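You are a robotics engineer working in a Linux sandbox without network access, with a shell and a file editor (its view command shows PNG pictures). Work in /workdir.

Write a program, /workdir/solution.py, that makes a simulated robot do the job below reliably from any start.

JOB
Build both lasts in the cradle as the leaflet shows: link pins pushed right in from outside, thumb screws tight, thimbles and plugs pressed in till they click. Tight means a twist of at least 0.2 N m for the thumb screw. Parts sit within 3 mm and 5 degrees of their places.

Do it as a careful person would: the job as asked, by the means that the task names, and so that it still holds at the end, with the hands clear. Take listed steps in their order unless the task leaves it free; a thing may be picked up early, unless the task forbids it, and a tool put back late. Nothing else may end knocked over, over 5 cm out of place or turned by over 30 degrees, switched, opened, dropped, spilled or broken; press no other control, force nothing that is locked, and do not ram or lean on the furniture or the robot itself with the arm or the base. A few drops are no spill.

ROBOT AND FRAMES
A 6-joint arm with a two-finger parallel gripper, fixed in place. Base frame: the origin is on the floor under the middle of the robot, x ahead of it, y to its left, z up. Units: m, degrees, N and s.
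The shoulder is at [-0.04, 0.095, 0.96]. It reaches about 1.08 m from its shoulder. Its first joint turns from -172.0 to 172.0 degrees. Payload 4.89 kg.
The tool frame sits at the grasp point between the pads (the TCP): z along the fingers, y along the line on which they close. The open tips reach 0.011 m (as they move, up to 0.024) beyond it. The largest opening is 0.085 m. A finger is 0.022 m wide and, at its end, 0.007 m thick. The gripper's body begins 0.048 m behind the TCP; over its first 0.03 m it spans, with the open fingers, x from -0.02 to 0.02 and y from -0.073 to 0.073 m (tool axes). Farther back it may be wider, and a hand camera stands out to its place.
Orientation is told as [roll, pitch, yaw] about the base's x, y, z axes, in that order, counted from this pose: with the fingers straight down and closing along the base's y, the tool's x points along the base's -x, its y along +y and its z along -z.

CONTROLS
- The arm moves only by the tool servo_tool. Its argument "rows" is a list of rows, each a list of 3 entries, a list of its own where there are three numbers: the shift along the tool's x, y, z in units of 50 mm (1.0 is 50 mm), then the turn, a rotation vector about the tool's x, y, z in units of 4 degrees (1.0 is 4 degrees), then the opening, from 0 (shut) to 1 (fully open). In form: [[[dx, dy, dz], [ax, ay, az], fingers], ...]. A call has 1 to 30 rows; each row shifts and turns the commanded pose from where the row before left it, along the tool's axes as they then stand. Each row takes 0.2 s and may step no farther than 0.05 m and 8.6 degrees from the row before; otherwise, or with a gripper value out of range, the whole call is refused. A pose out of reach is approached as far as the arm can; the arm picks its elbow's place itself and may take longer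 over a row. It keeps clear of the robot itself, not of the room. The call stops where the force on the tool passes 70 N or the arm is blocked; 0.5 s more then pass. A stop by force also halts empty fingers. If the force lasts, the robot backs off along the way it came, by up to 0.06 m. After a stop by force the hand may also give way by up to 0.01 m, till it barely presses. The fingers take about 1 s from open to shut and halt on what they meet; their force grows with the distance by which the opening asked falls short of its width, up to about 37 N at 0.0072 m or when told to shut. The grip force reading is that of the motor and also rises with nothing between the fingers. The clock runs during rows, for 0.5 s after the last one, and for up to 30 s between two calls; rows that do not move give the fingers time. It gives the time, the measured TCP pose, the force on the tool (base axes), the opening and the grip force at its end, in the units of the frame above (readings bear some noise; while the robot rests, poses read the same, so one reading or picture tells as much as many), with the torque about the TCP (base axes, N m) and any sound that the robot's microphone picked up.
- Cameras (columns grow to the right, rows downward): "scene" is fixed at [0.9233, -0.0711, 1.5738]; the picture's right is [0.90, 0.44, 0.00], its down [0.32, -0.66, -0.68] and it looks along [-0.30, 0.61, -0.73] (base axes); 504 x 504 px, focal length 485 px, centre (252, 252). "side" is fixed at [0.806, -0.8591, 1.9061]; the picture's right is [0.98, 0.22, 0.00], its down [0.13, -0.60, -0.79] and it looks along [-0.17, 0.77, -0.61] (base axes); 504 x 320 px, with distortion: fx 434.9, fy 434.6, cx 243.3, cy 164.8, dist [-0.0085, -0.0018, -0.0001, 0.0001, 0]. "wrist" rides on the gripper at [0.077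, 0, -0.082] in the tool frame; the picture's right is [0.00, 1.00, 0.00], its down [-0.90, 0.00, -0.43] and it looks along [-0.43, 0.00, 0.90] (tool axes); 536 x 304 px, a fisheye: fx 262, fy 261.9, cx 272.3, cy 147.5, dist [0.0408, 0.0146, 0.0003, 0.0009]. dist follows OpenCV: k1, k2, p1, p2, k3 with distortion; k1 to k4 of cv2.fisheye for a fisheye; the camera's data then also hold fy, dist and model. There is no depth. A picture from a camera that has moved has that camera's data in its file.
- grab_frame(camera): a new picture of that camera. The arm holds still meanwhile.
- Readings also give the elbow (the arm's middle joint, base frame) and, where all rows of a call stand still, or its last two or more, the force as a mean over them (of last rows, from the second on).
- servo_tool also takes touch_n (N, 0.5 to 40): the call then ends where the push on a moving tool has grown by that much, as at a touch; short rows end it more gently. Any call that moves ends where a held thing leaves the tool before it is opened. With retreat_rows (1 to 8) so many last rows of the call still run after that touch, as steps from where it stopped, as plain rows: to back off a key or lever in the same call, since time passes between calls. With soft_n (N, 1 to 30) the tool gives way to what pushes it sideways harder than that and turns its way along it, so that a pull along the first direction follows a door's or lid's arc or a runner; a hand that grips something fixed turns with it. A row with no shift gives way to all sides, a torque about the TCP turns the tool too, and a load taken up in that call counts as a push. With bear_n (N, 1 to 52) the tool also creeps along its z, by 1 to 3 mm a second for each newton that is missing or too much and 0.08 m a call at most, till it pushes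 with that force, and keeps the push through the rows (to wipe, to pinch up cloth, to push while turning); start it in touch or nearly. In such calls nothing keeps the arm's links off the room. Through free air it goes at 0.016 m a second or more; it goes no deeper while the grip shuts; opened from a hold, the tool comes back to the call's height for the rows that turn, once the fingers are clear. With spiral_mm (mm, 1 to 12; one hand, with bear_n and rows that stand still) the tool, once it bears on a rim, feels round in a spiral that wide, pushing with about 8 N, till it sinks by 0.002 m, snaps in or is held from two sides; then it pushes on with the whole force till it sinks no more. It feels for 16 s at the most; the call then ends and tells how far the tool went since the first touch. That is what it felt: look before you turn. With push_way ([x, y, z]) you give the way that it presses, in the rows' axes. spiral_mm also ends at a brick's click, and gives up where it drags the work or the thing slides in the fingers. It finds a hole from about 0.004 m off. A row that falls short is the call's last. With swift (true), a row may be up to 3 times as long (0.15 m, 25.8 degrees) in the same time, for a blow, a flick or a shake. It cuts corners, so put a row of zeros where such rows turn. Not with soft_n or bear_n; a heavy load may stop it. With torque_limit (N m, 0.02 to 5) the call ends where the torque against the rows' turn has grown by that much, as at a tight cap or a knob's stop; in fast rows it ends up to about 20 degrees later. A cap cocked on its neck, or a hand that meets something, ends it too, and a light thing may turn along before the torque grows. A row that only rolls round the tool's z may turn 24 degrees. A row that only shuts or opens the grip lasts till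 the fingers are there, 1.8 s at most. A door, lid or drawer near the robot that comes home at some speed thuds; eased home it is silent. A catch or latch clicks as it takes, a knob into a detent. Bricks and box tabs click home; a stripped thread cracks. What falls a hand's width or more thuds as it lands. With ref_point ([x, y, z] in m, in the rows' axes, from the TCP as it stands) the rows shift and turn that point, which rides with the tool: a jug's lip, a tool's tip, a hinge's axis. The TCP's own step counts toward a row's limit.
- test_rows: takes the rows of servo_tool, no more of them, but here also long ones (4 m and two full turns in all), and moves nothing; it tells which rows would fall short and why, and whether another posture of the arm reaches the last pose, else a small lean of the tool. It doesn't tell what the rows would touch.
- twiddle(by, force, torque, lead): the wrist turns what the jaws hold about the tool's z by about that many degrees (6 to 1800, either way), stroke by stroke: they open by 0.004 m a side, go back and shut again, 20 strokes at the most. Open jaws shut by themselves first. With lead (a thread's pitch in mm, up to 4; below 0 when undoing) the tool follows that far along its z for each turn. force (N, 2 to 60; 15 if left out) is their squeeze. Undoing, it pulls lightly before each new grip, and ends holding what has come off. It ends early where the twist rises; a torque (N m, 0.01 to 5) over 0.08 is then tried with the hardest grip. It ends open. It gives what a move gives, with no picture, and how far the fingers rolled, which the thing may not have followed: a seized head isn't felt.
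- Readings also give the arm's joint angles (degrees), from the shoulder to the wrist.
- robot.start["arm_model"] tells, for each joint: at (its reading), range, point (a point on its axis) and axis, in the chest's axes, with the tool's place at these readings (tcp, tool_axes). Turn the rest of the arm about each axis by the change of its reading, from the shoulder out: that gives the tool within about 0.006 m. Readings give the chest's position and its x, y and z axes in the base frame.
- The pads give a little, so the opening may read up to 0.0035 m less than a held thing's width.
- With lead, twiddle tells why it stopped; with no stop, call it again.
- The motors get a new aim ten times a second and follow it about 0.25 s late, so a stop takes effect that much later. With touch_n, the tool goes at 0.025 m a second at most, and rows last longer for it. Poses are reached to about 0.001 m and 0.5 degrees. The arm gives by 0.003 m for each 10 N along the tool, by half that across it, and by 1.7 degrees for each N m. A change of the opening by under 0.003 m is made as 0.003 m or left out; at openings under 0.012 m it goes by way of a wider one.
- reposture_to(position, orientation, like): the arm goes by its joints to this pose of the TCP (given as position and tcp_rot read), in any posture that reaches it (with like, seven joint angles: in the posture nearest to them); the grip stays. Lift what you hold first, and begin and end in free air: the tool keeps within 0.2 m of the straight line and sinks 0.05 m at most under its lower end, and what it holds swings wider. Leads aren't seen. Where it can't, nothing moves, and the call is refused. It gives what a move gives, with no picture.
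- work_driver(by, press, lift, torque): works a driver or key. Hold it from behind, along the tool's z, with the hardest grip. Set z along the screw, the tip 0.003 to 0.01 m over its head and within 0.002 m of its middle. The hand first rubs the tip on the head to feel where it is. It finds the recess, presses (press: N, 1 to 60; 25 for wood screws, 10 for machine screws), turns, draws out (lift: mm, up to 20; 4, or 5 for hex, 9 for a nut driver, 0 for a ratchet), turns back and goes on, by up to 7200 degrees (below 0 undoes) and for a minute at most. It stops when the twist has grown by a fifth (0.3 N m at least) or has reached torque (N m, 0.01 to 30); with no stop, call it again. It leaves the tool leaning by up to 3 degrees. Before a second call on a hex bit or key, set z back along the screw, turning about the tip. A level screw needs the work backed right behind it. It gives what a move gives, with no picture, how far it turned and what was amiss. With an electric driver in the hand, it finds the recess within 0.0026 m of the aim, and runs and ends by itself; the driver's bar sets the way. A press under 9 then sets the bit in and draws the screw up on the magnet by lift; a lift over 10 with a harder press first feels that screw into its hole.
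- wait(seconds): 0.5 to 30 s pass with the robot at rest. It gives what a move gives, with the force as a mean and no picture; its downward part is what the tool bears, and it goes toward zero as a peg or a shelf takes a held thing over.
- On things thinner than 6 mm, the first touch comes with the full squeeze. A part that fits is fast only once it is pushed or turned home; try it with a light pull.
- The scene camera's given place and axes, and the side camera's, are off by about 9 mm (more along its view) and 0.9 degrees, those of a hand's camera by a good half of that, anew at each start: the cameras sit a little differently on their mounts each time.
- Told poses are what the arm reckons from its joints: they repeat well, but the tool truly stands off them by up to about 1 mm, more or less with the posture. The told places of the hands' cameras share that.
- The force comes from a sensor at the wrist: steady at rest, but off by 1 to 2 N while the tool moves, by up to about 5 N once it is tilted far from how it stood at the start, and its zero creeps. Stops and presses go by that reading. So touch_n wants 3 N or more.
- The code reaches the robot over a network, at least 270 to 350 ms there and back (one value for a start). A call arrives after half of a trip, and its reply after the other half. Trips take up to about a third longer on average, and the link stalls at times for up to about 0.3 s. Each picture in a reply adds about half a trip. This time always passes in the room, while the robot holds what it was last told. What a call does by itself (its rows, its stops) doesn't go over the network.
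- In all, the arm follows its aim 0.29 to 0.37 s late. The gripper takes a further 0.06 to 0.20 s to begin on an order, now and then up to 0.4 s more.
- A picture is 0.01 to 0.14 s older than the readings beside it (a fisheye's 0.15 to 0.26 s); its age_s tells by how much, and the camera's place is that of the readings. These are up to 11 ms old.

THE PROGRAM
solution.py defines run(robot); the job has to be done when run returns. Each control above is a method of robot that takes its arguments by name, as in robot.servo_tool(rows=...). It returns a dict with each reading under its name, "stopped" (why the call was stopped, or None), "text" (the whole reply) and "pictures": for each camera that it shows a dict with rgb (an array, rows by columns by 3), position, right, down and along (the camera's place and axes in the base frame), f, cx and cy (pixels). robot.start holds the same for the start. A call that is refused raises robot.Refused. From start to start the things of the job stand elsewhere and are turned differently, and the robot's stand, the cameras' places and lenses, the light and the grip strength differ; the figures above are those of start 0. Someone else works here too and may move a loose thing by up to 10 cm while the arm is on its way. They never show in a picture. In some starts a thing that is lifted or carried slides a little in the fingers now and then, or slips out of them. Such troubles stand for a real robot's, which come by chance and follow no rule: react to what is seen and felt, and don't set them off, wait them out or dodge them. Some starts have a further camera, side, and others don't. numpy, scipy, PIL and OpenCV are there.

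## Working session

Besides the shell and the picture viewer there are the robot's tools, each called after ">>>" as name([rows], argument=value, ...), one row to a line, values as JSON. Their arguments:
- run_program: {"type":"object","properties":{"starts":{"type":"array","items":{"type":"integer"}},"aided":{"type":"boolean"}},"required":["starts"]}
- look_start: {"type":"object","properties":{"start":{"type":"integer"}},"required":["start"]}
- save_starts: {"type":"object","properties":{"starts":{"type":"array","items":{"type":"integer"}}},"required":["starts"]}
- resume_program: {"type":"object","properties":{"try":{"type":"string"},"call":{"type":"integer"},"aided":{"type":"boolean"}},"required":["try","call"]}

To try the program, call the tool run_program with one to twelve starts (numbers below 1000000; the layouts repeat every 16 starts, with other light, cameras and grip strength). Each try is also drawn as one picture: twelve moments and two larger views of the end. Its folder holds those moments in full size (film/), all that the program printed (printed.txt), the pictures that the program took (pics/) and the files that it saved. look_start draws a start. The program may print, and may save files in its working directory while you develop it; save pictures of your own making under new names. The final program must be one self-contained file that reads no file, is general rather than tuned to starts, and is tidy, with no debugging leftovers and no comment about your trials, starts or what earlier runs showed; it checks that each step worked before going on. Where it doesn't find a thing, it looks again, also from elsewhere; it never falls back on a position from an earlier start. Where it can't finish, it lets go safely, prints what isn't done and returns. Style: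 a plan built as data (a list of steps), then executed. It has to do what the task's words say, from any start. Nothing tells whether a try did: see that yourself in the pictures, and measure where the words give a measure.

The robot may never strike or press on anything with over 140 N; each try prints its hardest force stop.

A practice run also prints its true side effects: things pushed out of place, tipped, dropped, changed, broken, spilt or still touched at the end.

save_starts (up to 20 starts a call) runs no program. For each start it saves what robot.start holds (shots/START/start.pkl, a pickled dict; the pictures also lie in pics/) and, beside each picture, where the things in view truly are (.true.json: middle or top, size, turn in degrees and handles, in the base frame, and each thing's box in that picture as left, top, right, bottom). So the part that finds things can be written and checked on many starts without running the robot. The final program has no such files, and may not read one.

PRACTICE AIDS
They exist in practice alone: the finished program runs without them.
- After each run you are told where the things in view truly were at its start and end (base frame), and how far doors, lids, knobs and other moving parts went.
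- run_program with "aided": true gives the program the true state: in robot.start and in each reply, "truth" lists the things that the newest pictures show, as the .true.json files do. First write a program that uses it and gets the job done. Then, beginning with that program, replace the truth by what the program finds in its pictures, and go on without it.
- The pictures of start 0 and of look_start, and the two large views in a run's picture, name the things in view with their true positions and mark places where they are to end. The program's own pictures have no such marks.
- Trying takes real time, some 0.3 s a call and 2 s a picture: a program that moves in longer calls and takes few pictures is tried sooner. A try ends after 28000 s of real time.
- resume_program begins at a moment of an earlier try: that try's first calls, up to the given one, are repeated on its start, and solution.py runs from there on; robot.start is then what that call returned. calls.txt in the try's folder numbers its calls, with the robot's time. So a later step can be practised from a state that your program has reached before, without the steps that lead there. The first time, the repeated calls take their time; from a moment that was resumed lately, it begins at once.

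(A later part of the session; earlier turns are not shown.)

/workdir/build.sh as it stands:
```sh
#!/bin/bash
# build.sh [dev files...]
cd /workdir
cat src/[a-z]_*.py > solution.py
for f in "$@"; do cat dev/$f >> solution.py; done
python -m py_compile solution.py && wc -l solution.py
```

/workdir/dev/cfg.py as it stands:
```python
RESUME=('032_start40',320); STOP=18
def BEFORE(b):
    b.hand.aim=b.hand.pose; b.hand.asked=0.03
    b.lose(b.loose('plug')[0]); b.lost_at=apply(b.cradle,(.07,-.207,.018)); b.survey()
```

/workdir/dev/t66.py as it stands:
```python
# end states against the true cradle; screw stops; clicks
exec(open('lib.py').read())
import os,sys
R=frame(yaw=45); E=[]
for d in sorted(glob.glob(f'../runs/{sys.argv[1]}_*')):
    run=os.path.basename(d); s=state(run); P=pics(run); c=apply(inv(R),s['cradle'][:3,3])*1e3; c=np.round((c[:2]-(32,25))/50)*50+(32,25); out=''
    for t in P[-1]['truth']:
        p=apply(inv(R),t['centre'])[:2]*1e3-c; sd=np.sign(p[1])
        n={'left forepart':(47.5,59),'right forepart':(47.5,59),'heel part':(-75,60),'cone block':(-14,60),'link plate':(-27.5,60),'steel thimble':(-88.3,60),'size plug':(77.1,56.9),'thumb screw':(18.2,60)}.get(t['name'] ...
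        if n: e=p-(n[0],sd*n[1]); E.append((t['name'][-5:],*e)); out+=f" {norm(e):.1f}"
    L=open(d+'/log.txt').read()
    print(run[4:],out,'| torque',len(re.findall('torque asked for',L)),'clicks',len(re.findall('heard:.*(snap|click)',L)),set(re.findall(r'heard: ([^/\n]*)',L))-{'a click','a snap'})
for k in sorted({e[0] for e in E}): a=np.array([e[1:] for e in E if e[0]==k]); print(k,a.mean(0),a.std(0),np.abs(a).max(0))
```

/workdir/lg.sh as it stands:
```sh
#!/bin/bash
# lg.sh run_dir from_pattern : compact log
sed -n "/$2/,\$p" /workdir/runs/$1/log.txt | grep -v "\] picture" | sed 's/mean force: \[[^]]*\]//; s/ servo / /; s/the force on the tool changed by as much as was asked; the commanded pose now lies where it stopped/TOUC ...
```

>>> resume_program(try="032_start40", call=320, aided=true)

```text
start 40: the program ran to its end; ended at 1364 s after 78 calls; force stops 0; side effects: none; picture: runs/033_start40/film.png
truly, at the start (base frame, m): left forepart middle [0.455, 0.703, 0.768], turned 47.0 degrees; heel part middle [0.364, 0.591, 0.787], turned 39.0 degrees; cone block middle [0.396, 0.839, 0.763], turned 18.0 degrees; link plate middle [0.284, 0.677, 0.772], turned 59.0 degrees; link pin middle [0.197, 0.721, 0.774], turned -31.0 degrees; link pin middle [0.237, 0.697, 0.774], turned -31.0 degrees; right forepart middle [0.734, 0.418, 0.768], turned 49.0 degrees; heel part middle [0.615, 0.276, 0.787], turned 73.0 degrees; cone block middle [0.882, 0.422, 0.763], turned 37.0 degrees; link plate middle [0.773, 0.144, 0.772], turned 41.0 degrees; link pin middle [0.705, 0.212, 0.774], turned -49.0 degrees; link pin middle [0.735, 0.177, 0.774], turned -49.0 degrees; thumb screw middle [0.241, 0.79, 0.774], turned -31.0 degrees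; steel thimble middle [0.282, 0.766, 0.764], turned -31.0 degrees; size plug middle [0.32, 0.743, 0.763], turned -31.0 degrees; thumb screw middle [0.769, 0.264, 0.774], turned -49.0 degrees
truly, at the end (base frame, m): left forepart middle [0.563, 0.612, 0.776], turned 46.0 degrees; heel part middle [0.476, 0.524, 0.795], turned 45.0 degrees; cone block middle [0.52, 0.567, 0.82], turned 46.0 degrees; link plate middle [0.51, 0.558, 0.792], turned 46.0 degrees; link pin middle [0.514, 0.579, 0.783], turned -132.0 degrees; link pin middle [0.489, 0.553, 0.783], turned -135.0 degrees; right forepart middle [0.646, 0.529, 0.776], turned 45.0 degrees; heel part middle [0.559, 0.44, 0.795], turned 46.0 degrees; cone block middle [0.604, 0.484, 0.82], turned 47.0 degrees; link plate middle [0.593, 0.474, 0.792], turned 46.0 degrees; link pin middle [0.587, 0.454, 0.783], turned 47.0 degrees; link pin middle [0.615, 0.479, 0.783], turned 45.0 degrees; thumb screw middle [0.542, 0.591, 0.82], turned -67.0 degrees; steel thimble middle [0.282, 0.766, 0.764], turned -31.0 degrees; size plug middle [0.585, 0.632, 0.788], turned -44.0 degrees; thumb screw middle [0.626, 0.508, 0.82], turned -72.0 degrees
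```

```bash
cd /workdir && ./lg.sh 033_start40 "SURVEY" 200 | grep -v "^ \[[0-9]*\] [0-9]*s [0-9]* p=.*o=8[45]" | head -70
```

```text
 SURVEY 320 {'plug': 1}
 guess plug near [50,-305,-3] views 6 best 1.30 at [51,-307,2] 7s
 guess plug near [51,-307,2] views 6 best 1.22 at [51,-307,2] 1s
 LYING plug s=1.00 n=190 at [51,-307,2] z-axis [ 0.03 0.03 -1. ] err [232.1 282.6 37.5] 45.0 tilt 0
== STEP 17 [342] press in the right plug
 TAKE plug at [51,-307,2] w=16 cost=42 lean=32 err [232.1 282.6 37.5] 45.0 tilt 0
 [343] 1180s 30 p=[787.2,351.6,898.1] r=[1.8,-31.7,0.1] F=[0.8,-1.6,1.7] o=27.1 g=0.1 
 [344] 1187s 30 {'touch_n': 6} p=[811.3,353.8,768.0] r=[1.8,-31.7,0.1] F=[-0.1,-1.3,2.2] o=27.1 g=0.0 
 [345] 1189s 1 p=[811.2,353.8,768.1] r=[1.8,-31.7,0.1] F=[0.2,-1.7,2.2] o=15.6 g=36.1 
 [346] 1196s 29 p=[830.2,376.6,778.0] r=[0.0,59.8,-75.1] F=[-0.8,-1.4,3.4] o=15.6 g=35.4 
 [347] 1199s 15 {'touch_n': 4} p=[830.1,376.3,761.6] r=[0.0,59.9,-75.1] F=[0.1,-2.5,3.5] o=15.6 g=35.8 row 14: TOUCH2
 letgo plug [ 1.9 -0.5 -0.3 0.1 0.1 0. ] at [80,-280,4]
 [348] 1201s 1 p=[830.1,376.3,761.6] r=[0.0,59.9,-75.1] F=[0.3,-2.7,3.1] o=27.6 g=0.1 
 [349] 1204s 9 p=[840.2,338.3,891.4] r=[0.1,59.8,-75.0] F=[-0.1,-1.5,3.0] o=27.6 g=0.0 
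 guess plug near [80,-280,4] views 6 best 1.14 at [79,-282,-1] 6s
 guess plug near [79,-282,-1] views 6 best 1.22 at [79,-282,-1] 1s
 LYING plug s=0.94 n=222 at [79,-282,0] z-axis [-0.27 0.96 0. ] err [ 65.7 -159.7 -295.1] 59.5 tilt 0
 TAKE plug at [79,-282,0] w=16 cost=12 lean=30 err [ 39.9 -168. -295.1] 149.5 tilt 0
 [362] 1249s 30 p=[798.6,405.7,895.9] r=[-16.8,-18.5,-33.5] F=[-0.3,-3.0,0.9] o=27.6 g=0.0 
 [363] 1252s 10 p=[802.2,421.5,895.9] r=[0.1,-29.9,-74.7] F=[-0.6,-3.2,1.3] o=27.6 g=0.1 
 [364] 1259s 30 {'touch_n': 6} p=[822.0,407.5,767.5] r=[0.1,-29.9,-74.7] F=[-0.5,-2.4,1.4] o=27.6 g=0.0 
 [365] 1260s 1 p=[822.0,407.6,767.5] r=[0.1,-29.9,-74.7] F=[-0.7,-2.7,1.0] o=15.6 g=35.6 
 [366] 1266s 24 p=[830.4,375.4,779.7] r=[-0.3,60.1,-75.2] F=[-0.5,-1.7,3.6] o=15.6 g=36.0 
 [367] 1270s 15 {'touch_n': 4} p=[830.6,375.2,766.1] r=[-0.3,60.1,-75.2] F=[-0.9,-2.3,4.8] o=15.6 g=35.9 row 13: TOUCH2
 letgo plug [-0.3 -0.6 -0.6 0.1 -0. 0. ] at [80,-280,3]
 [368] 1271s 1 p=[830.6,375.2,766.1] r=[-0.3,60.1,-75.2] F=[-0.8,-2.3,4.2] o=27.6 g=0.1 
 [369] 1274s 9 p=[840.7,337.5,891.3] r=[-0.3,60.1,-75.2] F=[-0.5,-2.3,3.4] o=27.6 g=0.0 
 guess plug near [80,-280,3] views 6 best 1.32 at [81,-281,10] 7s
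 guess plug near [81,-281,10] views 6 best 1.20 at [81,-281,9] 1s
 LYING plug s=1.00 n=187 at [81,-281,3] z-axis [-0. -0. 1.] err [ 237.5 -241.4 -36.8] 44.8 tilt 0
 TAKE plug at [81,-281,3] w=16 cost=-100 lean=0 err [ 237.5 -241.4 -36.8] 44.8 tilt 0
 [382] 1320s 30 p=[825.3,393.5,893.5] r=[0.0,-0.2,1.1] F=[-0.2,-2.1,1.6] o=30.4 g=0.0 
 [383] 1326s 26 {'touch_n': 6} p=[825.2,393.8,780.0] r=[0.0,-0.2,1.1] F=[0.9,-1.7,2.1] o=30.4 g=0.2 
 [384] 1328s 1 p=[825.3,393.8,780.0] r=[0.0,-0.2,1.1] F=[0.7,-1.5,2.1] o=16.1 g=36.6 
 [385] 1333s 22 p=[665.2,549.4,837.3] r=[0.0,-0.3,44.0] F=[0.1,-2.1,1.2] o=16.1 g=36.1 
 HELD plug [386] truth-belief in tool [ 1. 115.1 20.5] tilt 0 SLID
 fit measure right forepart v=[0.7 0.3 0. 0. 0. 0.9] s=0.93 n=101 at [-26. -59.3 0.1] err [-0.7 -0.1 0.6] 0.1 tilt 0
 fit measure heel part v=[0. 0. 0. 0. 0. 0.] s=0.00 n=0 at [-27.8 -58.5 2.4] err [ 0.9 -1.1 0.7] 1.5 tilt 0
 [387] 1335s 3 p=[664.4,550.3,831.2] r=[0.0,-0.3,45.0] F=[-0.4,-2.6,2.4] o=16.1 g=35.5 
 [388] 1337s 3 p=[665.2,550.6,831.4] r=[0.0,-0.3,45.0] F=[-0.8,-2.9,1.1] o=16.1 g=35.7 
 lined [-0.1 -0.3 -0.6 -0. -0.1 -0.1]
 [389] 1340s 11 {'touch_n': 5} p=[665.3,550.9,818.8] r=[0.0,-0.3,45.0] F=[0.1,-1.6,1.4] o=16.1 g=35.8 
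 letgo plug [ 0.1 -0.1 1.8 -0. -0.1 -0.1] at [79,-56,40]
 [390] 1342s 1 p=[665.3,550.9,818.9] r=[0.0,-0.3,45.0] F=[0.1,-1.7,1.7] o=30.4 g=0.0 
 [391] 1344s 6 p=[665.2,550.9,894.2] r=[0.0,-0.3,45.0] F=[0.0,-2.3,1.0] o=30.4 g=0.1 
 [392] 1346s 7 p=[665.3,551.1,853.4] r=[0.0,-0.3,45.0] F=[-0.5,-1.9,1.7] o=30.4 g=0.1 
 [393] 1348s 1 p=[665.4,551.1,853.5] r=[0.0,-0.3,45.0] F=[-0.5,-2.0,1.7] o=0.0 g=25.7 
 [394] 1352s 16 {'touch_n': 28} p=[665.5,551.1,826.3] r=[0.0,-0.3,45.0] F=[-0.3,-1.9,2.3] o=0.0 g=26.0 
 [395] 1358s 22 {'touch_n': 28} p=[666.1,551.9,822.1] r=[0.0,-0.8,45.0] F=[-3.4,-2.5,28.5] o=0.0 g=25.7 / heard: snap
 [396] 1360s 6 p=[665.3,550.6,838.1] r=[-0.1,0.8,45.5] F=[-0.5,-1.5,0.6] o=0.0 g=26.0 
 [397] 1362s 4 p=[665.3,550.6,838.1] r=[-0.1,0.8,45.5] F=[-0.5,-1.6,0.7] o=0.0 g=25.4 
 [398] 1364s 4 p=[665.2,550.3,894.1] r=[-0.1,0.8,45.5] F=[-0.2,-2.1,0.0] o=0.0 g=25.7 
```

```bash
cd /workdir/dev && python t66.py 032; cd ..; : > dev/cfg.py; ./build.sh spy.py trace.py cfg.py; grep -h "watch_load" runs/032_*/log.txt | wc -l; grep -c SLID runs/032_*/log.txt | tr '\n' ' '
```

```text
start33  0.4 1.0 0.3 0.9 1.0 1.0 0.3 1.6 0.1 0.7 0.9 0.9 | torque 2 clicks 4 {'snap ', 'snap'}
start35  1.1 0.2 0.2 0.6 0.6 0.4 0.4 0.4 1.1 0.7 1.7 1.0 | torque 2 clicks 4 {'snap ', 'snap'}
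start36  0.4 0.7 0.7 1.1 0.3 1.4 0.9 0.2 0.8 1.0 0.3 0.5 | torque 2 clicks 4 {'snap ', 'snap'}
start37  0.8 0.6 0.8 1.1 1.2 1.4 0.9 0.9 0.8 1.1 0.3 0.6 | torque 2 clicks 4 {'snap '}
start39  1.1 0.8 1.0 0.6 0.8 1.1 0.4 0.4 1.1 0.7 1.7 1.0 | torque 2 clicks 4 {'snap ', 'snap'}
start40  1.5 1.1 1.9 1.3 1.9 1.0 1.1 0.9 1.0 310.9 2.0 2.3 | torque 2 clicks 1 {'snap '}
start41  1.2 0.9 1.1 1.0 0.6 0.8 0.6 0.3 0.8 1.0 0.6 0.9 | torque 2 clicks 4 {'snap '}
start42  0.7 0.7 0.9 0.4 0.9 1.2 0.8 0.9 0.4 0.8 1.3 1.3 | torque 2 clicks 4 {'snap ', 'snap'}
start43  0.6 0.4 1.4 1.2 1.3 1.2 0.7 1.3 0.3 1.0 0.3 1.0 | torque 2 clicks 4 {'snap ', 'snap'}
start44  0.5 0.6 0.9 0.7 0.9 0.4 1.1 1.0 1.6 0.3 1.3 0.4 | torque 2 clicks 4 {'snap ', 'snap'}
start45  0.8 0.8 0.6 0.2 0.4 0.7 1.6 0.1 1.0 0.9 0.8 0.7 | torque 2 clicks 4 {'snap '}
start46  0.7 0.8 1.2 0.7 0.5 0.8 0.7 0.2 0.8 0.4 1.4 0.8 | torque 2 clicks 4 {'snap '}
 part [-0.27  0.25] [0.53 0.6 ] [1.1  1.26]
 plug [0.4  0.71] [0.62 0.62] [1.45 1.54]
block [-0.1  -0.46] [0.52 0.63] [1.29 1.77]
epart [0.09 0.49] [0.68 0.34] [1.35 1.27]
imble [ 3.52 25.43] [13.22 84.97] [ 47.35 307.24]
plate [-0.3   0.22] [0.53 0.52] [1.23 1.26]
screw [0.37 0.46] [0.67 0.39] [1.66 1.56]
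2039 solution.py
144
runs/032_start33/log.txt:2 runs/032_start35/log.txt:2 runs/032_start36/log.txt:2 runs/032_start37/log.txt:2 runs/032_start39/log.txt:2 runs/032_start40/log.txt:1 runs/032_start41/log.txt:3 runs/032_start42/log.txt:2 runs/032_start43/log.txt:6 runs/032_start44/log.txt:2 runs/032_start45/log.txt:2 runs/032_start46/log.txt:2 
```

>>> run_program(starts=[47,48,49,50,51,52,53,54,55,56,57,58], aided=true)

```text
start 47: the program ran to its end; ended at 1370 s after 447 calls; force stops 0; side effects: none; picture: runs/034_start47/film.png
truly, at the start (base frame, m): left forepart middle [0.405, 0.825, 0.768], turned 39.0 degrees; heel part middle [0.321, 0.524, 0.787], turned -61.0 degrees; cone block middle [0.292, 0.87, 0.763], turned 51.0 degrees; link plate middle [0.182, 0.72, 0.772], turned 52.0 degrees; link pin middle [0.102, 0.774, 0.774], turned -38.0 degrees; link pin middle [0.138, 0.746, 0.774], turned -38.0 degrees; right forepart middle [0.668, 0.463, 0.768], turned 43.0 degrees; heel part middle [0.452, 0.4, 0.787], turned -30.0 degrees; cone block middle [0.802, 0.397, 0.763], turned 9.0 degrees; link plate middle [0.71, 0.197, 0.772], turned 54.0 degrees; link pin middle [0.627, 0.248, 0.774], turned -36.0 degrees; link pin middle [0.665, 0.221, 0.774], turned -36.0 degrees; thumb screw middle [0.155, 0.837, 0.774], turned -38.0 degrees; steel thimble middle [0.192, 0.808, 0.764], turned -38.0 degrees; size plug middle [0.227, 0.78, 0.763], turned -38.0 degrees; thumb screw middle [0.677, 0.313, 0.774], turned -36.0 degrees
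truly, at the end (base frame, m): left forepart middle [0.491, 0.682, 0.776], turned 45.0 degrees; heel part middle [0.404, 0.595, 0.795], turned 45.0 degrees; cone block middle [0.447, 0.638, 0.82], turned 46.0 degrees; link plate middle [0.437, 0.629, 0.792], turned 45.0 degrees; link pin middle [0.442, 0.65, 0.783], turned -133.0 degrees; link pin middle [0.418, 0.623, 0.783], turned -136.0 degrees; right forepart middle [0.575, 0.598, 0.776], turned 45.0 degrees; heel part middle [0.488, 0.511, 0.795], turned 44.0 degrees; cone block middle [0.532, 0.554, 0.82], turned 45.0 degrees; link plate middle [0.522, 0.544, 0.792], turned 45.0 degrees; link pin middle [0.516, 0.524, 0.783], turned 45.0 degrees; link pin middle [0.544, 0.549, 0.783], turned 44.0 degrees; thumb screw middle [0.47, 0.662, 0.82], turned -69.0 degrees; steel thimble middle [0.394, 0.585, 0.831], turned -44.0 degrees; size plug middle [0.514, 0.702, 0.788], turned -45.0 degrees; thumb screw middle [0.555, 0.577, 0.82], turned -68.0 degrees

start 48: the program ran to its end; ended at 1647 s after 524 calls; force stops 0; side effects: none; picture: runs/034_start48/film.png
truly, at the start (base frame, m): left forepart middle [0.4, 0.735, 0.768], turned 54.0 degrees; heel part middle [0.326, 0.596, 0.787], turned -124.0 degrees; cone block middle [0.487, 0.946, 0.763], turned 17.0 degrees; link plate middle [0.229, 0.708, 0.772], turned 46.0 degrees; link pin middle [0.155, 0.77, 0.774], turned -44.0 degrees; link pin middle [0.188, 0.738, 0.774], turned -44.0 degrees; right forepart middle [0.72, 0.463, 0.768], turned 48.0 degrees; heel part middle [0.393, 0.495, 0.787], turned -26.0 degrees; cone block middle [0.913, 0.476, 0.763], turned 29.0 degrees; link plate middle [0.807, 0.213,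 0.772], turned 55.0 degrees; link pin middle [0.724, 0.263, 0.774], turned -35.0 degrees; link pin middle [0.761, 0.237, 0.774], turned -35.0 degrees; thumb screw middle [0.214, 0.827, 0.774], turned -44.0 degrees; steel thimble middle [0.247, 0.795, 0.764], turned -44.0 degrees; size plug middle [0.28, 0.763, 0.763], turned -44.0 degrees; thumb screw middle [0.774, 0.329, 0.774], turned -35.0 degrees
truly, at the end (base frame, m): left forepart middle [0.563, 0.681, 0.776], turned 45.0 degrees; heel part middle [0.476, 0.595, 0.795], turned 45.0 degrees; cone block middle [0.519, 0.638, 0.82], turned 46.0 degrees; link plate middle [0.509, 0.629, 0.792], turned 45.0 degrees; link pin middle [0.513, 0.65, 0.783], turned -134.0 degrees; link pin middle [0.49, 0.623, 0.783], turned -136.0 degrees; right forepart middle [0.646, 0.598, 0.776], turned 45.0 degrees; heel part middle [0.559, 0.511, 0.795], turned 45.0 degrees; cone block middle [0.604, 0.554, 0.82], turned 46.0 degrees; link plate middle [0.594, 0.544, 0.792], turned 45.0 degrees; link pin middle [0.587, 0.524, 0.783], turned 46.0 degrees; link pin middle [0.615, 0.548, 0.783], turned 43.0 degrees; thumb screw middle [0.542, 0.661, 0.82], turned -66.0 degrees; steel thimble middle [0.466, 0.585, 0.831], turned -44.0 degrees; size plug middle [0.586, 0.701, 0.788], turned -45.0 degrees; thumb screw middle [0.626, 0.576, 0.82], turned -68.0 degrees
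Trouble: the arm did not get to where it was sent (stopped in row 15: the held thing left the tool; the commanded pose is now the measured one)
Trouble: the arm did not get to where it was sent (stopped in row 26: the held thing left the tool; the commanded pose is now the measured one)

start 49: the program ran to its end; ended at 1355 s after 434 calls; force stops 0; side effects: none; picture: runs/034_start49/film.png
truly, at the start (base frame, m): left forepart middle [0.365, 0.751, 0.768], turned 54.0 degrees; heel part middle [0.228, 0.633, 0.787], turned 48.0 degrees; cone block middle [0.265, 0.864, 0.763], turned 69.0 degrees; link plate middle [0.14, 0.673, 0.772], turned 43.0 degrees; link pin middle [0.068, 0.738, 0.774], turned -47.0 degrees; link pin middle [0.1, 0.705, 0.774], turned -47.0 degrees; right forepart middle [0.65, 0.45, 0.768], turned 53.0 degrees; heel part middle [0.534, 0.324, 0.787], turned 30.0 degrees; cone block middle [0.79, 0.401, 0.763], turned 55.0 degrees; link plate middle [0.718, 0.164, 0.772], turned 56.0 degrees; link pin middle [0.634, 0.212, 0.774], turned -34.0 degrees; link pin middle [0.672, 0.186, 0.774], turned -34.0 degrees; thumb screw middle [0.13, 0.793, 0.774], turned -47.0 degrees; steel thimble middle [0.162, 0.759, 0.764], turned -47.0 degrees; size plug middle [0.193, 0.726, 0.763], turned -47.0 degrees; thumb screw middle [0.682, 0.278, 0.774], turned -34.0 degrees
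truly, at the end (base frame, m): left forepart middle [0.457, 0.646, 0.776], turned 45.0 degrees; heel part middle [0.369, 0.559, 0.795], turned 45.0 degrees; cone block middle [0.413, 0.603, 0.82], turned 46.0 degrees; link plate middle [0.403, 0.593, 0.792], turned 45.0 degrees; link pin middle [0.408, 0.614, 0.783], turned -133.0 degrees; link pin middle [0.383, 0.587, 0.783], turned -136.0 degrees; right forepart middle [0.54, 0.563, 0.776], turned 45.0 degrees; heel part middle [0.454, 0.475, 0.795], turned 45.0 degrees; cone block middle [0.498, 0.518, 0.82], turned 45.0 degrees; link plate middle [0.487, 0.509, 0.792], turned 44.0 degrees; link pin middle [0.482, 0.489, 0.783], turned 46.0 degrees; link pin middle [0.509, 0.513, 0.783], turned 44.0 degrees; thumb screw middle [0.436, 0.626, 0.82], turned -67.0 degrees; steel thimble middle [0.36, 0.55, 0.831], turned -45.0 degrees; size plug middle [0.48, 0.666, 0.788], turned -45.0 degrees; thumb screw middle [0.52, 0.541, 0.82], turned -67.0 degrees

start 50: the program ran to its end; ended at 2029 s after 616 calls; force stops 0; side effects: none; picture: runs/034_start50/film.png
truly, at the start (base frame, m): left forepart middle [0.522, 0.71, 0.768], turned 58.0 degrees; heel part middle [0.391, 0.596, 0.787], turned 43.0 degrees; cone block middle [0.496, 0.856, 0.763], turned 45.0 degrees; link plate middle [0.257, 0.643, 0.772], turned 43.0 degrees; link pin middle [0.186, 0.709, 0.774], turned -47.0 degrees; link pin middle [0.218, 0.675, 0.774], turned -47.0 degrees; right forepart middle [0.77, 0.374, 0.768], turned 38.0 degrees; heel part middle [0.395, 0.443, 0.787], turned 157.0 degrees; cone block middle [0.919, 0.336, 0.763], turned 56.0 degrees; link plate middle [0.822, 0.114, 0.772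], turned 43.0 degrees; link pin middle [0.751, 0.181, 0.774], turned -47.0 degrees; link pin middle [0.782, 0.147, 0.774], turned -47.0 degrees; thumb screw middle [0.248, 0.762, 0.774], turned -47.0 degrees; steel thimble middle [0.28, 0.728, 0.764], turned -47.0 degrees; size plug middle [0.311, 0.695, 0.763], turned -47.0 degrees; thumb screw middle [0.813, 0.234, 0.774], turned -47.0 degrees
truly, at the end (base frame, m): left forepart middle [0.598, 0.576, 0.776], turned 45.0 degrees; heel part middle [0.511, 0.49, 0.795], turned 45.0 degrees; cone block middle [0.554, 0.532, 0.82], turned 45.0 degrees; link plate middle [0.543, 0.523, 0.792], turned 45.0 degrees; link pin middle [0.548, 0.545, 0.783], turned -134.0 degrees; link pin middle [0.524, 0.518, 0.783], turned -136.0 degrees; right forepart middle [0.682, 0.492, 0.776], turned 45.0 degrees; heel part middle [0.594, 0.405, 0.795], turned 43.0 degrees; cone block middle [0.638, 0.447, 0.82], turned 45.0 degrees; link plate middle [0.629, 0.438, 0.792], turned 44.0 degrees; link pin middle [0.623, 0.418, 0.783], turned 45.0 degrees; link pin middle [0.65, 0.442, 0.783], turned 44.0 degrees; thumb screw middle [0.576, 0.556, 0.82], turned -68.0 degrees; steel thimble middle [0.501, 0.48, 0.831], turned -46.0 degrees; size plug middle [0.621, 0.595, 0.788], turned -71.0 degrees; thumb screw middle [0.662, 0.47, 0.82], turned -72.0 degrees
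Trouble: the heel part slipped out of the fingers
Trouble: the arm did not get to where it was sent (stopped in row 27: the held thing left the tool; the commanded pose is now the measured one)

start 51: the program ran to its end; ended at 2076 s after 606 calls; force stops 0; side effects: none; picture: runs/034_start51/film.png
truly, at the start (base frame, m): left forepart middle [0.444, 0.772, 0.768], turned 51.0 degrees; heel part middle [0.368, 0.636, 0.787], turned 33.0 degrees; cone block middle [0.371, 0.842, 0.763], turned 52.0 degrees; link plate middle [0.216, 0.718, 0.772], turned 41.0 degrees; link pin middle [0.147, 0.786, 0.774], turned -49.0 degrees; link pin middle [0.177, 0.751, 0.774], turned -49.0 degrees; right forepart middle [0.719, 0.439, 0.768], turned 46.0 degrees; heel part middle [0.591, 0.336, 0.787], turned 154.0 degrees; cone block middle [0.891, 0.496, 0.763], turned 32.0 degrees; link plate middle [0.759, 0.174, 0.772], turned 65.0 degrees; link pin middle [0.668, 0.208, 0.774], turned -25.0 degrees; link pin middle [0.71, 0.189, 0.774], turned -25.0 degrees; thumb screw middle [0.21, 0.838, 0.774], turned -49.0 degrees; steel thimble middle [0.241, 0.803, 0.764], turned -49.0 degrees; size plug middle [0.271, 0.769, 0.763], turned -49.0 degrees; thumb screw middle [0.705, 0.282, 0.774], turned -25.0 degrees
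truly, at the end (base frame, m): left forepart middle [0.527, 0.646, 0.776], turned 45.0 degrees; heel part middle [0.44, 0.56, 0.795], turned 46.0 degrees; cone block middle [0.483, 0.603, 0.82], turned 46.0 degrees; link plate middle [0.473, 0.594, 0.792], turned 45.0 degrees; link pin middle [0.478, 0.616, 0.783], turned -135.0 degrees; link pin middle [0.453, 0.589, 0.783], turned -136.0 degrees; right forepart middle [0.61, 0.563, 0.776], turned 46.0 degrees; heel part middle [0.524, 0.476, 0.795], turned 45.0 degrees; cone block middle [0.568, 0.519, 0.82], turned 46.0 degrees; link plate middle [0.558, 0.509, 0.792], turned -135.0 degrees; link pin middle [0.552, 0.489, 0.783], turned 46.0 degrees; link pin middle [0.579, 0.514, 0.783], turned 44.0 degrees; thumb screw middle [0.506, 0.627, 0.82], turned 4.0 degrees; steel thimble middle [0.43, 0.551, 0.831], turned -45.0 degrees; size plug middle [0.55, 0.666, 0.788], turned -45.0 degrees; thumb screw middle [0.591, 0.542, 0.82], turned -66.0 degrees
Trouble: the right forepart is not where it was
Trouble: the arm did not get to where it was sent (stopped in row 22: the held thing left the tool; the commanded pose is now the measured one)
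Trouble: the link plate can't be gripped where it lies

start 52: the program ran to its end; ended at 1327 s after 438 calls; force stops 0; side effects: none; picture: runs/034_start52/film.png
truly, at the start (base frame, m): left forepart middle [0.399, 0.784, 0.768], turned 43.0 degrees; heel part middle [0.293, 0.684, 0.787], turned 54.0 degrees; cone block middle [0.3, 0.888, 0.763], turned 49.0 degrees; link plate middle [0.189, 0.723, 0.772], turned 40.0 degrees; link pin middle [0.122, 0.792, 0.774], turned -50.0 degrees; link pin middle [0.151, 0.757, 0.774], turned -50.0 degrees; right forepart middle [0.677, 0.497, 0.768], turned 36.0 degrees; heel part middle [0.386, 0.435, 0.787], turned -51.0 degrees; cone block middle [0.822, 0.444, 0.763], turned 72.0 degrees; link plate middle [0.675, 0.204, 0.772], turned 25.0 degrees; link pin middle [0.628, 0.289, 0.774], turned -65.0 degrees; link pin middle [0.647, 0.247, 0.774], turned -65.0 degrees; thumb screw middle [0.187, 0.843, 0.774], turned -50.0 degrees; steel thimble middle [0.217, 0.807, 0.764], turned -50.0 degrees; size plug middle [0.246, 0.772, 0.763], turned -50.0 degrees; thumb screw middle [0.704, 0.32, 0.774], turned -65.0 degrees
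truly, at the end (base frame, m): left forepart middle [0.491, 0.681, 0.776], turned 46.0 degrees; heel part middle [0.404, 0.595, 0.795], turned 45.0 degrees; cone block middle [0.448, 0.638, 0.82], turned 46.0 degrees; link plate middle [0.437, 0.628, 0.792], turned 45.0 degrees; link pin middle [0.442, 0.649, 0.783], turned -133.0 degrees; link pin middle [0.418, 0.623, 0.783], turned -136.0 degrees; right forepart middle [0.575, 0.599, 0.776], turned 46.0 degrees; heel part middle [0.488, 0.511, 0.795], turned 44.0 degrees; cone block middle [0.532, 0.554, 0.82], turned 45.0 degrees; link plate middle [0.522, 0.544, 0.792], turned 45.0 degrees; link pin middle [0.516, 0.524, 0.783], turned 46.0 degrees; link pin middle [0.544, 0.549, 0.783], turned 44.0 degrees; thumb screw middle [0.47, 0.661, 0.82], turned -72.0 degrees; steel thimble middle [0.394, 0.585, 0.831], turned -45.0 degrees; size plug middle [0.513, 0.701, 0.788], turned -45.0 degrees; thumb screw middle [0.555, 0.577, 0.82], turned -68.0 degrees

start 53: the program ran to its end; ended at 1380 s after 431 calls; force stops 0; side effects: none; picture: runs/034_start53/film.png
truly, at the start (base frame, m): left forepart middle [0.416, 0.822, 0.768], turned 41.0 degrees; heel part middle [0.267, 0.701, 0.787], turned 69.0 degrees; cone block middle [0.299, 0.886, 0.763], turned 19.0 degrees; link plate middle [0.139, 0.748, 0.772], turned 38.0 degrees; link pin middle [0.075, 0.82, 0.774], turned -52.0 degrees; link pin middle [0.103, 0.784, 0.774], turned -52.0 degrees; right forepart middle [0.704, 0.506, 0.768], turned 51.0 degrees; heel part middle [0.485, 0.372, 0.787], turned 150.0 degrees; cone block middle [0.795, 0.389, 0.763], turned 57.0 degrees; link plate middle [0.657, 0.251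, 0.772], turned 51.0 degrees; link pin middle [0.578, 0.306, 0.774], turned -39.0 degrees; link pin middle [0.614, 0.277, 0.774], turned -39.0 degrees; thumb screw middle [0.141, 0.868, 0.774], turned -52.0 degrees; steel thimble middle [0.17, 0.831, 0.764], turned -52.0 degrees; size plug middle [0.197, 0.795, 0.763], turned -52.0 degrees; thumb screw middle [0.631, 0.368, 0.774], turned -39.0 degrees
truly, at the end (base frame, m): left forepart middle [0.492, 0.681, 0.776], turned 45.0 degrees; heel part middle [0.404, 0.595, 0.795], turned 45.0 degrees; cone block middle [0.448, 0.638, 0.82], turned 45.0 degrees; link plate middle [0.437, 0.629, 0.792], turned 44.0 degrees; link pin middle [0.442, 0.649, 0.783], turned -133.0 degrees; link pin middle [0.418, 0.623, 0.783], turned -136.0 degrees; right forepart middle [0.575, 0.598, 0.776], turned 45.0 degrees; heel part middle [0.489, 0.511, 0.795], turned 45.0 degrees; cone block middle [0.533, 0.553, 0.82], turned 45.0 degrees; link plate middle [0.523, 0.544, 0.792], turned 45.0 degrees; link pin middle [0.517, 0.525, 0.783], turned 46.0 degrees; link pin middle [0.544, 0.549, 0.783], turned 43.0 degrees; thumb screw middle [0.47, 0.661, 0.82], turned -67.0 degrees; steel thimble middle [0.395, 0.586, 0.831], turned -45.0 degrees; size plug middle [0.514, 0.701, 0.788], turned -45.0 degrees; thumb screw middle [0.555, 0.577, 0.82], turned -66.0 degrees

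start 54: the program ran to its end; ended at 1397 s after 441 calls; force stops 0; side effects: none; picture: runs/034_start54/film.png
truly, at the start (base frame, m): left forepart middle [0.219, 0.702, 0.768], turned 36.0 degrees; heel part middle [0.139, 0.576, 0.787], turned 135.0 degrees; cone block middle [0.374, 0.846, 0.763], turned 52.0 degrees; link plate middle [0.088, 0.714, 0.772], turned 49.0 degrees; link pin middle [0.01, 0.771, 0.774], turned -41.0 degrees; link pin middle [0.045, 0.741, 0.774], turned -41.0 degrees; right forepart middle [0.601, 0.484, 0.768], turned 45.0 degrees; heel part middle [0.474, 0.325, 0.787], turned 42.0 degrees; cone block middle [0.668, 0.391, 0.763], turned 37.0 degrees; link plate middle [0.579, 0.182, 0.772], turned 37.0 degrees; link pin middle [0.515, 0.255, 0.774], turned -53.0 degrees; link pin middle [0.543, 0.218, 0.774], turned -53.0 degrees; thumb screw middle [0.065, 0.832, 0.774], turned -41.0 degrees; steel thimble middle [0.101, 0.801, 0.764], turned -41.0 degrees; size plug middle [0.135, 0.772, 0.763], turned -41.0 degrees; thumb screw middle [0.582, 0.302, 0.774], turned -53.0 degrees
truly, at the end (base frame, m): left forepart middle [0.385, 0.646, 0.776], turned 46.0 degrees; heel part middle [0.298, 0.56, 0.795], turned 45.0 degrees; cone block middle [0.342, 0.603, 0.82], turned 46.0 degrees; link plate middle [0.332, 0.593, 0.792], turned 45.0 degrees; link pin middle [0.336, 0.614, 0.783], turned -133.0 degrees; link pin middle [0.312, 0.588, 0.783], turned -136.0 degrees; right forepart middle [0.468, 0.563, 0.776], turned 45.0 degrees; heel part middle [0.383, 0.475, 0.795], turned 45.0 degrees; cone block middle [0.427, 0.518, 0.82], turned 45.0 degrees; link plate middle [0.416, 0.509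, 0.792], turned 45.0 degrees; link pin middle [0.411, 0.489, 0.783], turned 46.0 degrees; link pin middle [0.437, 0.513, 0.783], turned 44.0 degrees; thumb screw middle [0.364, 0.626, 0.82], turned -75.0 degrees; steel thimble middle [0.289, 0.55, 0.831], turned -46.0 degrees; size plug middle [0.408, 0.666, 0.788], turned -45.0 degrees; thumb screw middle [0.449, 0.542, 0.82], turned -68.0 degrees

start 55: the program ran to its end; ended at 1545 s after 490 calls; force stops 1, the hardest at 70 N; side effects: none; picture: runs/034_start55/film.png
truly, at the start (base frame, m): left forepart middle [0.444, 0.755, 0.768], turned 38.0 degrees; heel part middle [0.293, 0.588, 0.787], turned -119.0 degrees; cone block middle [0.361, 0.854, 0.763], turned 31.0 degrees; link plate middle [0.236, 0.7, 0.772], turned 67.0 degrees; link pin middle [0.144, 0.732, 0.774], turned -23.0 degrees; link pin middle [0.186, 0.714, 0.774], turned -23.0 degrees; right forepart middle [0.743, 0.476, 0.768], turned 51.0 degrees; heel part middle [0.374, 0.417, 0.787], turned 120.0 degrees; cone block middle [0.848, 0.418, 0.763], turned 35.0 degrees; link plate middle [0.683, 0.228, 0.772], turned 53.0 degrees; link pin middle [0.602, 0.28, 0.774], turned -37.0 degrees; link pin middle [0.638, 0.253, 0.774], turned -37.0 degrees; thumb screw middle [0.179, 0.806, 0.774], turned -23.0 degrees; steel thimble middle [0.222, 0.788, 0.764], turned -23.0 degrees; size plug middle [0.263, 0.77, 0.763], turned -23.0 degrees; thumb screw middle [0.653, 0.344, 0.774], turned -37.0 degrees
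truly, at the end (base frame, m): left forepart middle [0.527, 0.647, 0.776], turned 46.0 degrees; heel part middle [0.439, 0.56, 0.795], turned 44.0 degrees; cone block middle [0.483, 0.603, 0.82], turned 45.0 degrees; link plate middle [0.473, 0.593, 0.792], turned 44.0 degrees; link pin middle [0.478, 0.615, 0.783], turned -133.0 degrees; link pin middle [0.454, 0.588, 0.783], turned -137.0 degrees; right forepart middle [0.61, 0.563, 0.776], turned 45.0 degrees; heel part middle [0.524, 0.475, 0.795], turned 46.0 degrees; cone block middle [0.567, 0.518, 0.82], turned 47.0 degrees; link plate middle [0.557, 0.509, 0.792], turned 46.0 degrees; link pin middle [0.552, 0.49, 0.783], turned 47.0 degrees; link pin middle [0.579, 0.514, 0.783], turned 44.0 degrees; thumb screw middle [0.506, 0.627, 0.82], turned -73.0 degrees; steel thimble middle [0.43, 0.551, 0.831], turned -46.0 degrees; size plug middle [0.549, 0.667, 0.788], turned -44.0 degrees; thumb screw middle [0.59, 0.542, 0.82], turned -74.0 degrees
Trouble: the arm did not get to where it was sent (stopped in row 15: the force on the tool passed its limit at 70 N (the readings are from after the stop); the commanded pose is now the measured one)

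start 56: the program ran to its end; ended at 1363 s after 442 calls; force stops 0; side effects: none; picture: runs/034_start56/film.png
truly, at the start (base frame, m): left forepart middle [0.455, 0.703, 0.768], turned 47.0 degrees; heel part middle [0.364, 0.591, 0.787], turned 39.0 degrees; cone block middle [0.396, 0.839, 0.763], turned 18.0 degrees; link plate middle [0.284, 0.677, 0.772], turned 59.0 degrees; link pin middle [0.197, 0.721, 0.774], turned -31.0 degrees; link pin middle [0.237, 0.697, 0.774], turned -31.0 degrees; right forepart middle [0.734, 0.418, 0.768], turned 49.0 degrees; heel part middle [0.615, 0.275, 0.787], turned 73.0 degrees; cone block middle [0.882, 0.421, 0.763], turned 37.0 degrees; link plate middle [0.773, 0.143, 0.772], turned 41.0 degrees; link pin middle [0.705, 0.212, 0.774], turned -49.0 degrees; link pin middle [0.735, 0.177, 0.774], turned -49.0 degrees; thumb screw middle [0.242, 0.79, 0.774], turned -31.0 degrees; steel thimble middle [0.282, 0.766, 0.764], turned -31.0 degrees; size plug middle [0.321, 0.743, 0.763], turned -31.0 degrees; thumb screw middle [0.769, 0.263, 0.774], turned -49.0 degrees
truly, at the end (base frame, m): left forepart middle [0.562, 0.61, 0.776], turned 45.0 degrees; heel part middle [0.475, 0.524, 0.795], turned 45.0 degrees; cone block middle [0.52, 0.566, 0.82], turned 46.0 degrees; link plate middle [0.509, 0.557, 0.792], turned 45.0 degrees; link pin middle [0.513, 0.578, 0.783], turned -133.0 degrees; link pin middle [0.489, 0.552, 0.783], turned -136.0 degrees; right forepart middle [0.646, 0.527, 0.776], turned 45.0 degrees; heel part middle [0.56, 0.44, 0.795], turned 45.0 degrees; cone block middle [0.604, 0.482, 0.82], turned 45.0 degrees; link plate middle [0.593, 0.473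, 0.792], turned 45.0 degrees; link pin middle [0.588, 0.454, 0.783], turned 46.0 degrees; link pin middle [0.614, 0.478, 0.783], turned 44.0 degrees; thumb screw middle [0.541, 0.59, 0.82], turned -74.0 degrees; steel thimble middle [0.466, 0.514, 0.831], turned -46.0 degrees; size plug middle [0.585, 0.63, 0.788], turned -45.0 degrees; thumb screw middle [0.626, 0.506, 0.82], turned -66.0 degrees

start 57: the program ran to its end; ended at 1326 s after 429 calls; force stops 0; side effects: none; picture: runs/034_start57/film.png
truly, at the start (base frame, m): left forepart middle [0.444, 0.706, 0.768], turned 42.0 degrees; heel part middle [0.297, 0.554, 0.787], turned 27.0 degrees; cone block middle [0.355, 0.805, 0.763], turned 34.0 degrees; link plate middle [0.242, 0.625, 0.772], turned 53.0 degrees; link pin middle [0.161, 0.678, 0.774], turned -37.0 degrees; link pin middle [0.198, 0.65, 0.774], turned -37.0 degrees; right forepart middle [0.726, 0.408, 0.768], turned 47.0 degrees; heel part middle [0.623, 0.313, 0.787], turned -136.0 degrees; cone block middle [0.815, 0.293, 0.763], turned 72.0 degrees; link plate middle [0.716, 0.084, 0.772], turned 47.0 degrees; link pin middle [0.64, 0.144, 0.774], turned -43.0 degrees; link pin middle [0.674, 0.113, 0.774], turned -43.0 degrees; thumb screw middle [0.213, 0.742, 0.774], turned -37.0 degrees; steel thimble middle [0.25, 0.714, 0.764], turned -37.0 degrees; size plug middle [0.286, 0.687, 0.763], turned -37.0 degrees; thumb screw middle [0.698, 0.203, 0.774], turned -43.0 degrees
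truly, at the end (base frame, m): left forepart middle [0.527, 0.575, 0.776], turned 46.0 degrees; heel part middle [0.44, 0.488, 0.795], turned 46.0 degrees; cone block middle [0.483, 0.531, 0.82], turned 47.0 degrees; link plate middle [0.473, 0.522, 0.792], turned 46.0 degrees; link pin middle [0.478, 0.543, 0.783], turned -133.0 degrees; link pin middle [0.453, 0.516, 0.783], turned -136.0 degrees; right forepart middle [0.61, 0.492, 0.776], turned 46.0 degrees; heel part middle [0.524, 0.404, 0.795], turned 45.0 degrees; cone block middle [0.568, 0.448, 0.82], turned 46.0 degrees; link plate middle [0.558, 0.438, 0.792], turned 46.0 degrees; link pin middle [0.553, 0.418, 0.783], turned 46.0 degrees; link pin middle [0.579, 0.442, 0.783], turned 45.0 degrees; thumb screw middle [0.506, 0.555, 0.82], turned -74.0 degrees; steel thimble middle [0.43, 0.479, 0.831], turned -45.0 degrees; size plug middle [0.549, 0.595, 0.788], turned -43.0 degrees; thumb screw middle [0.591, 0.471, 0.82], turned -74.0 degrees

start 58: the program ran to its end; ended at 1377 s after 445 calls; force stops 0; side effects: none; picture: runs/034_start58/film.png
truly, at the start (base frame, m): left forepart middle [0.479, 0.717, 0.768], turned 49.0 degrees; heel part middle [0.367, 0.607, 0.787], turned 48.0 degrees; cone block middle [0.374, 0.844, 0.763], turned 78.0 degrees; link plate middle [0.27, 0.661, 0.772], turned 57.0 degrees; link pin middle [0.185, 0.708, 0.774], turned -33.0 degrees; link pin middle [0.224, 0.683, 0.774], turned -33.0 degrees; right forepart middle [0.768, 0.474, 0.768], turned 44.0 degrees; heel part middle [0.625, 0.308, 0.787], turned -133.0 degrees; cone block middle [0.881, 0.416, 0.763], turned 43.0 degrees; link plate middle [0.751, 0.132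, 0.772], turned 34.0 degrees; link pin middle [0.691, 0.208, 0.774], turned -56.0 degrees; link pin middle [0.717, 0.17, 0.774], turned -56.0 degrees; thumb screw middle [0.232, 0.775, 0.774], turned -33.0 degrees; steel thimble middle [0.271, 0.75, 0.764], turned -33.0 degrees; size plug middle [0.309, 0.726, 0.763], turned -33.0 degrees; thumb screw middle [0.76, 0.252, 0.774], turned -56.0 degrees
truly, at the end (base frame, m): left forepart middle [0.563, 0.611, 0.776], turned 44.0 degrees; heel part middle [0.475, 0.525, 0.795], turned 46.0 degrees; cone block middle [0.518, 0.568, 0.82], turned 44.0 degrees; link plate middle [0.508, 0.559, 0.792], turned 46.0 degrees; link pin middle [0.512, 0.58, 0.783], turned -135.0 degrees; link pin middle [0.488, 0.553, 0.783], turned -136.0 degrees; right forepart middle [0.645, 0.528, 0.776], turned 45.0 degrees; heel part middle [0.559, 0.44, 0.795], turned 44.0 degrees; cone block middle [0.603, 0.483, 0.82], turned 45.0 degrees; link plate middle [0.593, 0.473, 0.792], turned 45.0 degrees; link pin middle [0.587, 0.453, 0.783], turned 45.0 degrees; link pin middle [0.614, 0.478, 0.783], turned 44.0 degrees; thumb screw middle [0.541, 0.591, 0.82], turned 170.0 degrees; steel thimble middle [0.465, 0.515, 0.831], turned -46.0 degrees; size plug middle [0.586, 0.63, 0.788], turned -47.0 degrees; thumb screw middle [0.625, 0.506, 0.82], turned -72.0 degrees
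```

```bash
cd /workdir; ls; ls src; wc -l src/*.py; grep -n TROUBLE runs/034_start55/log.txt | head; cat lg.sh rl.sh build.sh
```

```text
__pycache__
build.sh
dev
lg.sh
pics
rl.sh
runs
shots
solution.py
src
src_v1
start0
a_geometry.py
b_shapes.py
c_vision.py
d_hand.py
e_bench.py
f_grips.py
g_handling.py
h_job.py
i_run.py
   98 src/a_geometry.py
  261 src/b_shapes.py
  436 src/c_vision.py
  158 src/d_hand.py
  302 src/e_bench.py
  199 src/f_grips.py
  221 src/g_handling.py
  170 src/h_job.py
   55 src/i_run.py
 1900 total
65:TROUBLE [43] the arm did not get to where it was sent (stopped in row 15: the force on the tool passed its limit at 70 N (the readings are from after the stop); the commanded pose is now the measured one)
#!/bin/bash
# lg.sh run_dir from_pattern : compact log
sed -n "/$2/,\$p" /workdir/runs/$1/log.txt | grep -v "\] picture" | sed 's/mean force: \[[^]]*\]//; s/ servo / /; s/the force on the tool changed by as much as was asked; the commanded pose now lies where it stopped/TOUCH/; s/the force on the tool changed by as much as was asked; the commanded pose now lies on[^/]*/TOUCH2/; s/ M=\[[^]]*\]//; s/stopped in row/row/; s/, /,/g; s/  */ /g' | cut -c1-${3:-230}
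#!/bin/bash
# rl.sh run : recovery log, only steps with trouble
python3 - "$@" <<'PY'
import sys,re
for run in sys.argv[1:]:
    print('#####',run)
    steps=re.split(r'(?m)^(?=== )',open(f'/workdir/runs/{run}/log.txt').read())
    for s in steps:
        if 'TROUBLE' in s or 'Traceback' in s:
            out=[l for l in s.splitlines() if not re.match(r'   \[|  (fit (measure|take|watch|inspect)|lined|HELD)|TROUBLE.*practice',l)]
            out=[re.sub(r' +',' ',l).replace('the arm did not get to where it was sent ','').replace('; the commanded pose is now the measured one','')[:150] for l in out]
            out=[l for k,l in enumerate(out) if not (l.startswith(' guess') and k+1<len(out) and out[k+1].startswith(' guess') and l.split(' best ')[1].split(' at ')[1].rsplit(' ',1)[0] in out[k+1])]
            print('\n'.join(out[:int(__import__('os').environ.get('N',26))]))
PY
#!/bin/bash
# build.sh [dev files...]
cd /workdir
cat src/[a-z]_*.py > solution.py
for f in "$@"; do cat dev/$f >> solution.py; done
python -m py_compile solution.py && wc -l solution.py
```

```bash
cd /workdir/dev; python t66.py 034
```

```text
start47  1.1 0.6 0.8 1.1 0.3 1.4 0.6 0.9 0.8 1.4 1.3 0.6 | torque 2 clicks 4 {'snap '}
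start48  0.6 0.9 0.9 0.2 0.2 1.1 0.9 0.4 1.0 1.0 1.1 0.4 | torque 2 clicks 4 {'snap', 'snap '}
start49  0.6 1.0 0.8 0.7 0.5 0.2 1.0 0.6 1.0 0.7 1.3 0.2 | torque 2 clicks 4 {'snap '}
start50  0.8 0.8 0.6 1.1 0.7 1.5 0.8 0.1 0.9 0.2 0.8 0.8 | torque 2 clicks 4 {'snap', 'snap '}
start51  0.2 0.2 0.2 0.6 0.8 1.1 0.7 0.4 1.1 0.6 0.8 1.0 | torque 2 clicks 4 {'snap '}
start52  0.8 0.6 0.7 1.4 1.2 1.4 0.6 0.9 0.5 1.4 1.2 0.6 | torque 2 clicks 4 {'snap', 'snap '}
start53  0.4 0.6 0.7 1.1 0.3 0.6 0.9 0.2 0.5 0.1 0.3 0.6 | torque 2 clicks 4 {'snap '}
start54  0.7 0.4 0.5 0.6 1.3 0.3 0.7 0.9 0.3 0.6 0.6 0.9 | torque 2 clicks 4 {'snap '}
start55  1.1 0.8 0.2 0.7 0.8 0.7 0.9 1.3 1.1 0.6 1.7 1.1 | torque 2 clicks 4 {'snap '}
start56  0.8 0.7 2.5 1.3 0.2 0.2 1.3 0.7 0.6 1.3 0.1 0.3 | torque 2 clicks 4 {'snap', 'snap '}
start57  0.3 1.3 1.5 1.0 0.6 0.8 0.4 0.3 0.4 1.0 0.6 0.8 | torque 2 clicks 4 {'snap '}
start58  0.6 0.4 0.4 1.1 1.3 1.0 0.2 0.7 0.4 0.8 1.1 1.0 | torque 2 clicks 4 {'snap ', 'snap'}
 part [-0.33  0.27] [0.42 0.64] [0.81 1.36]
 plug [0.45 0.26] [0.52 0.69] [1.24 1.54]
block [-0.04 -0.38] [0.44 0.68] [0.99 2.47]
epart [0.03 0.33] [0.42 0.51] [0.77 1.27]
imble [-0.55 -0.13] [0.5  0.51] [1.44 1.06]
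plate [-0.45  0.21] [0.4  0.55] [1.43 1.06]
screw [0.22 0.21] [0.44 0.53] [0.95 1.06]
```

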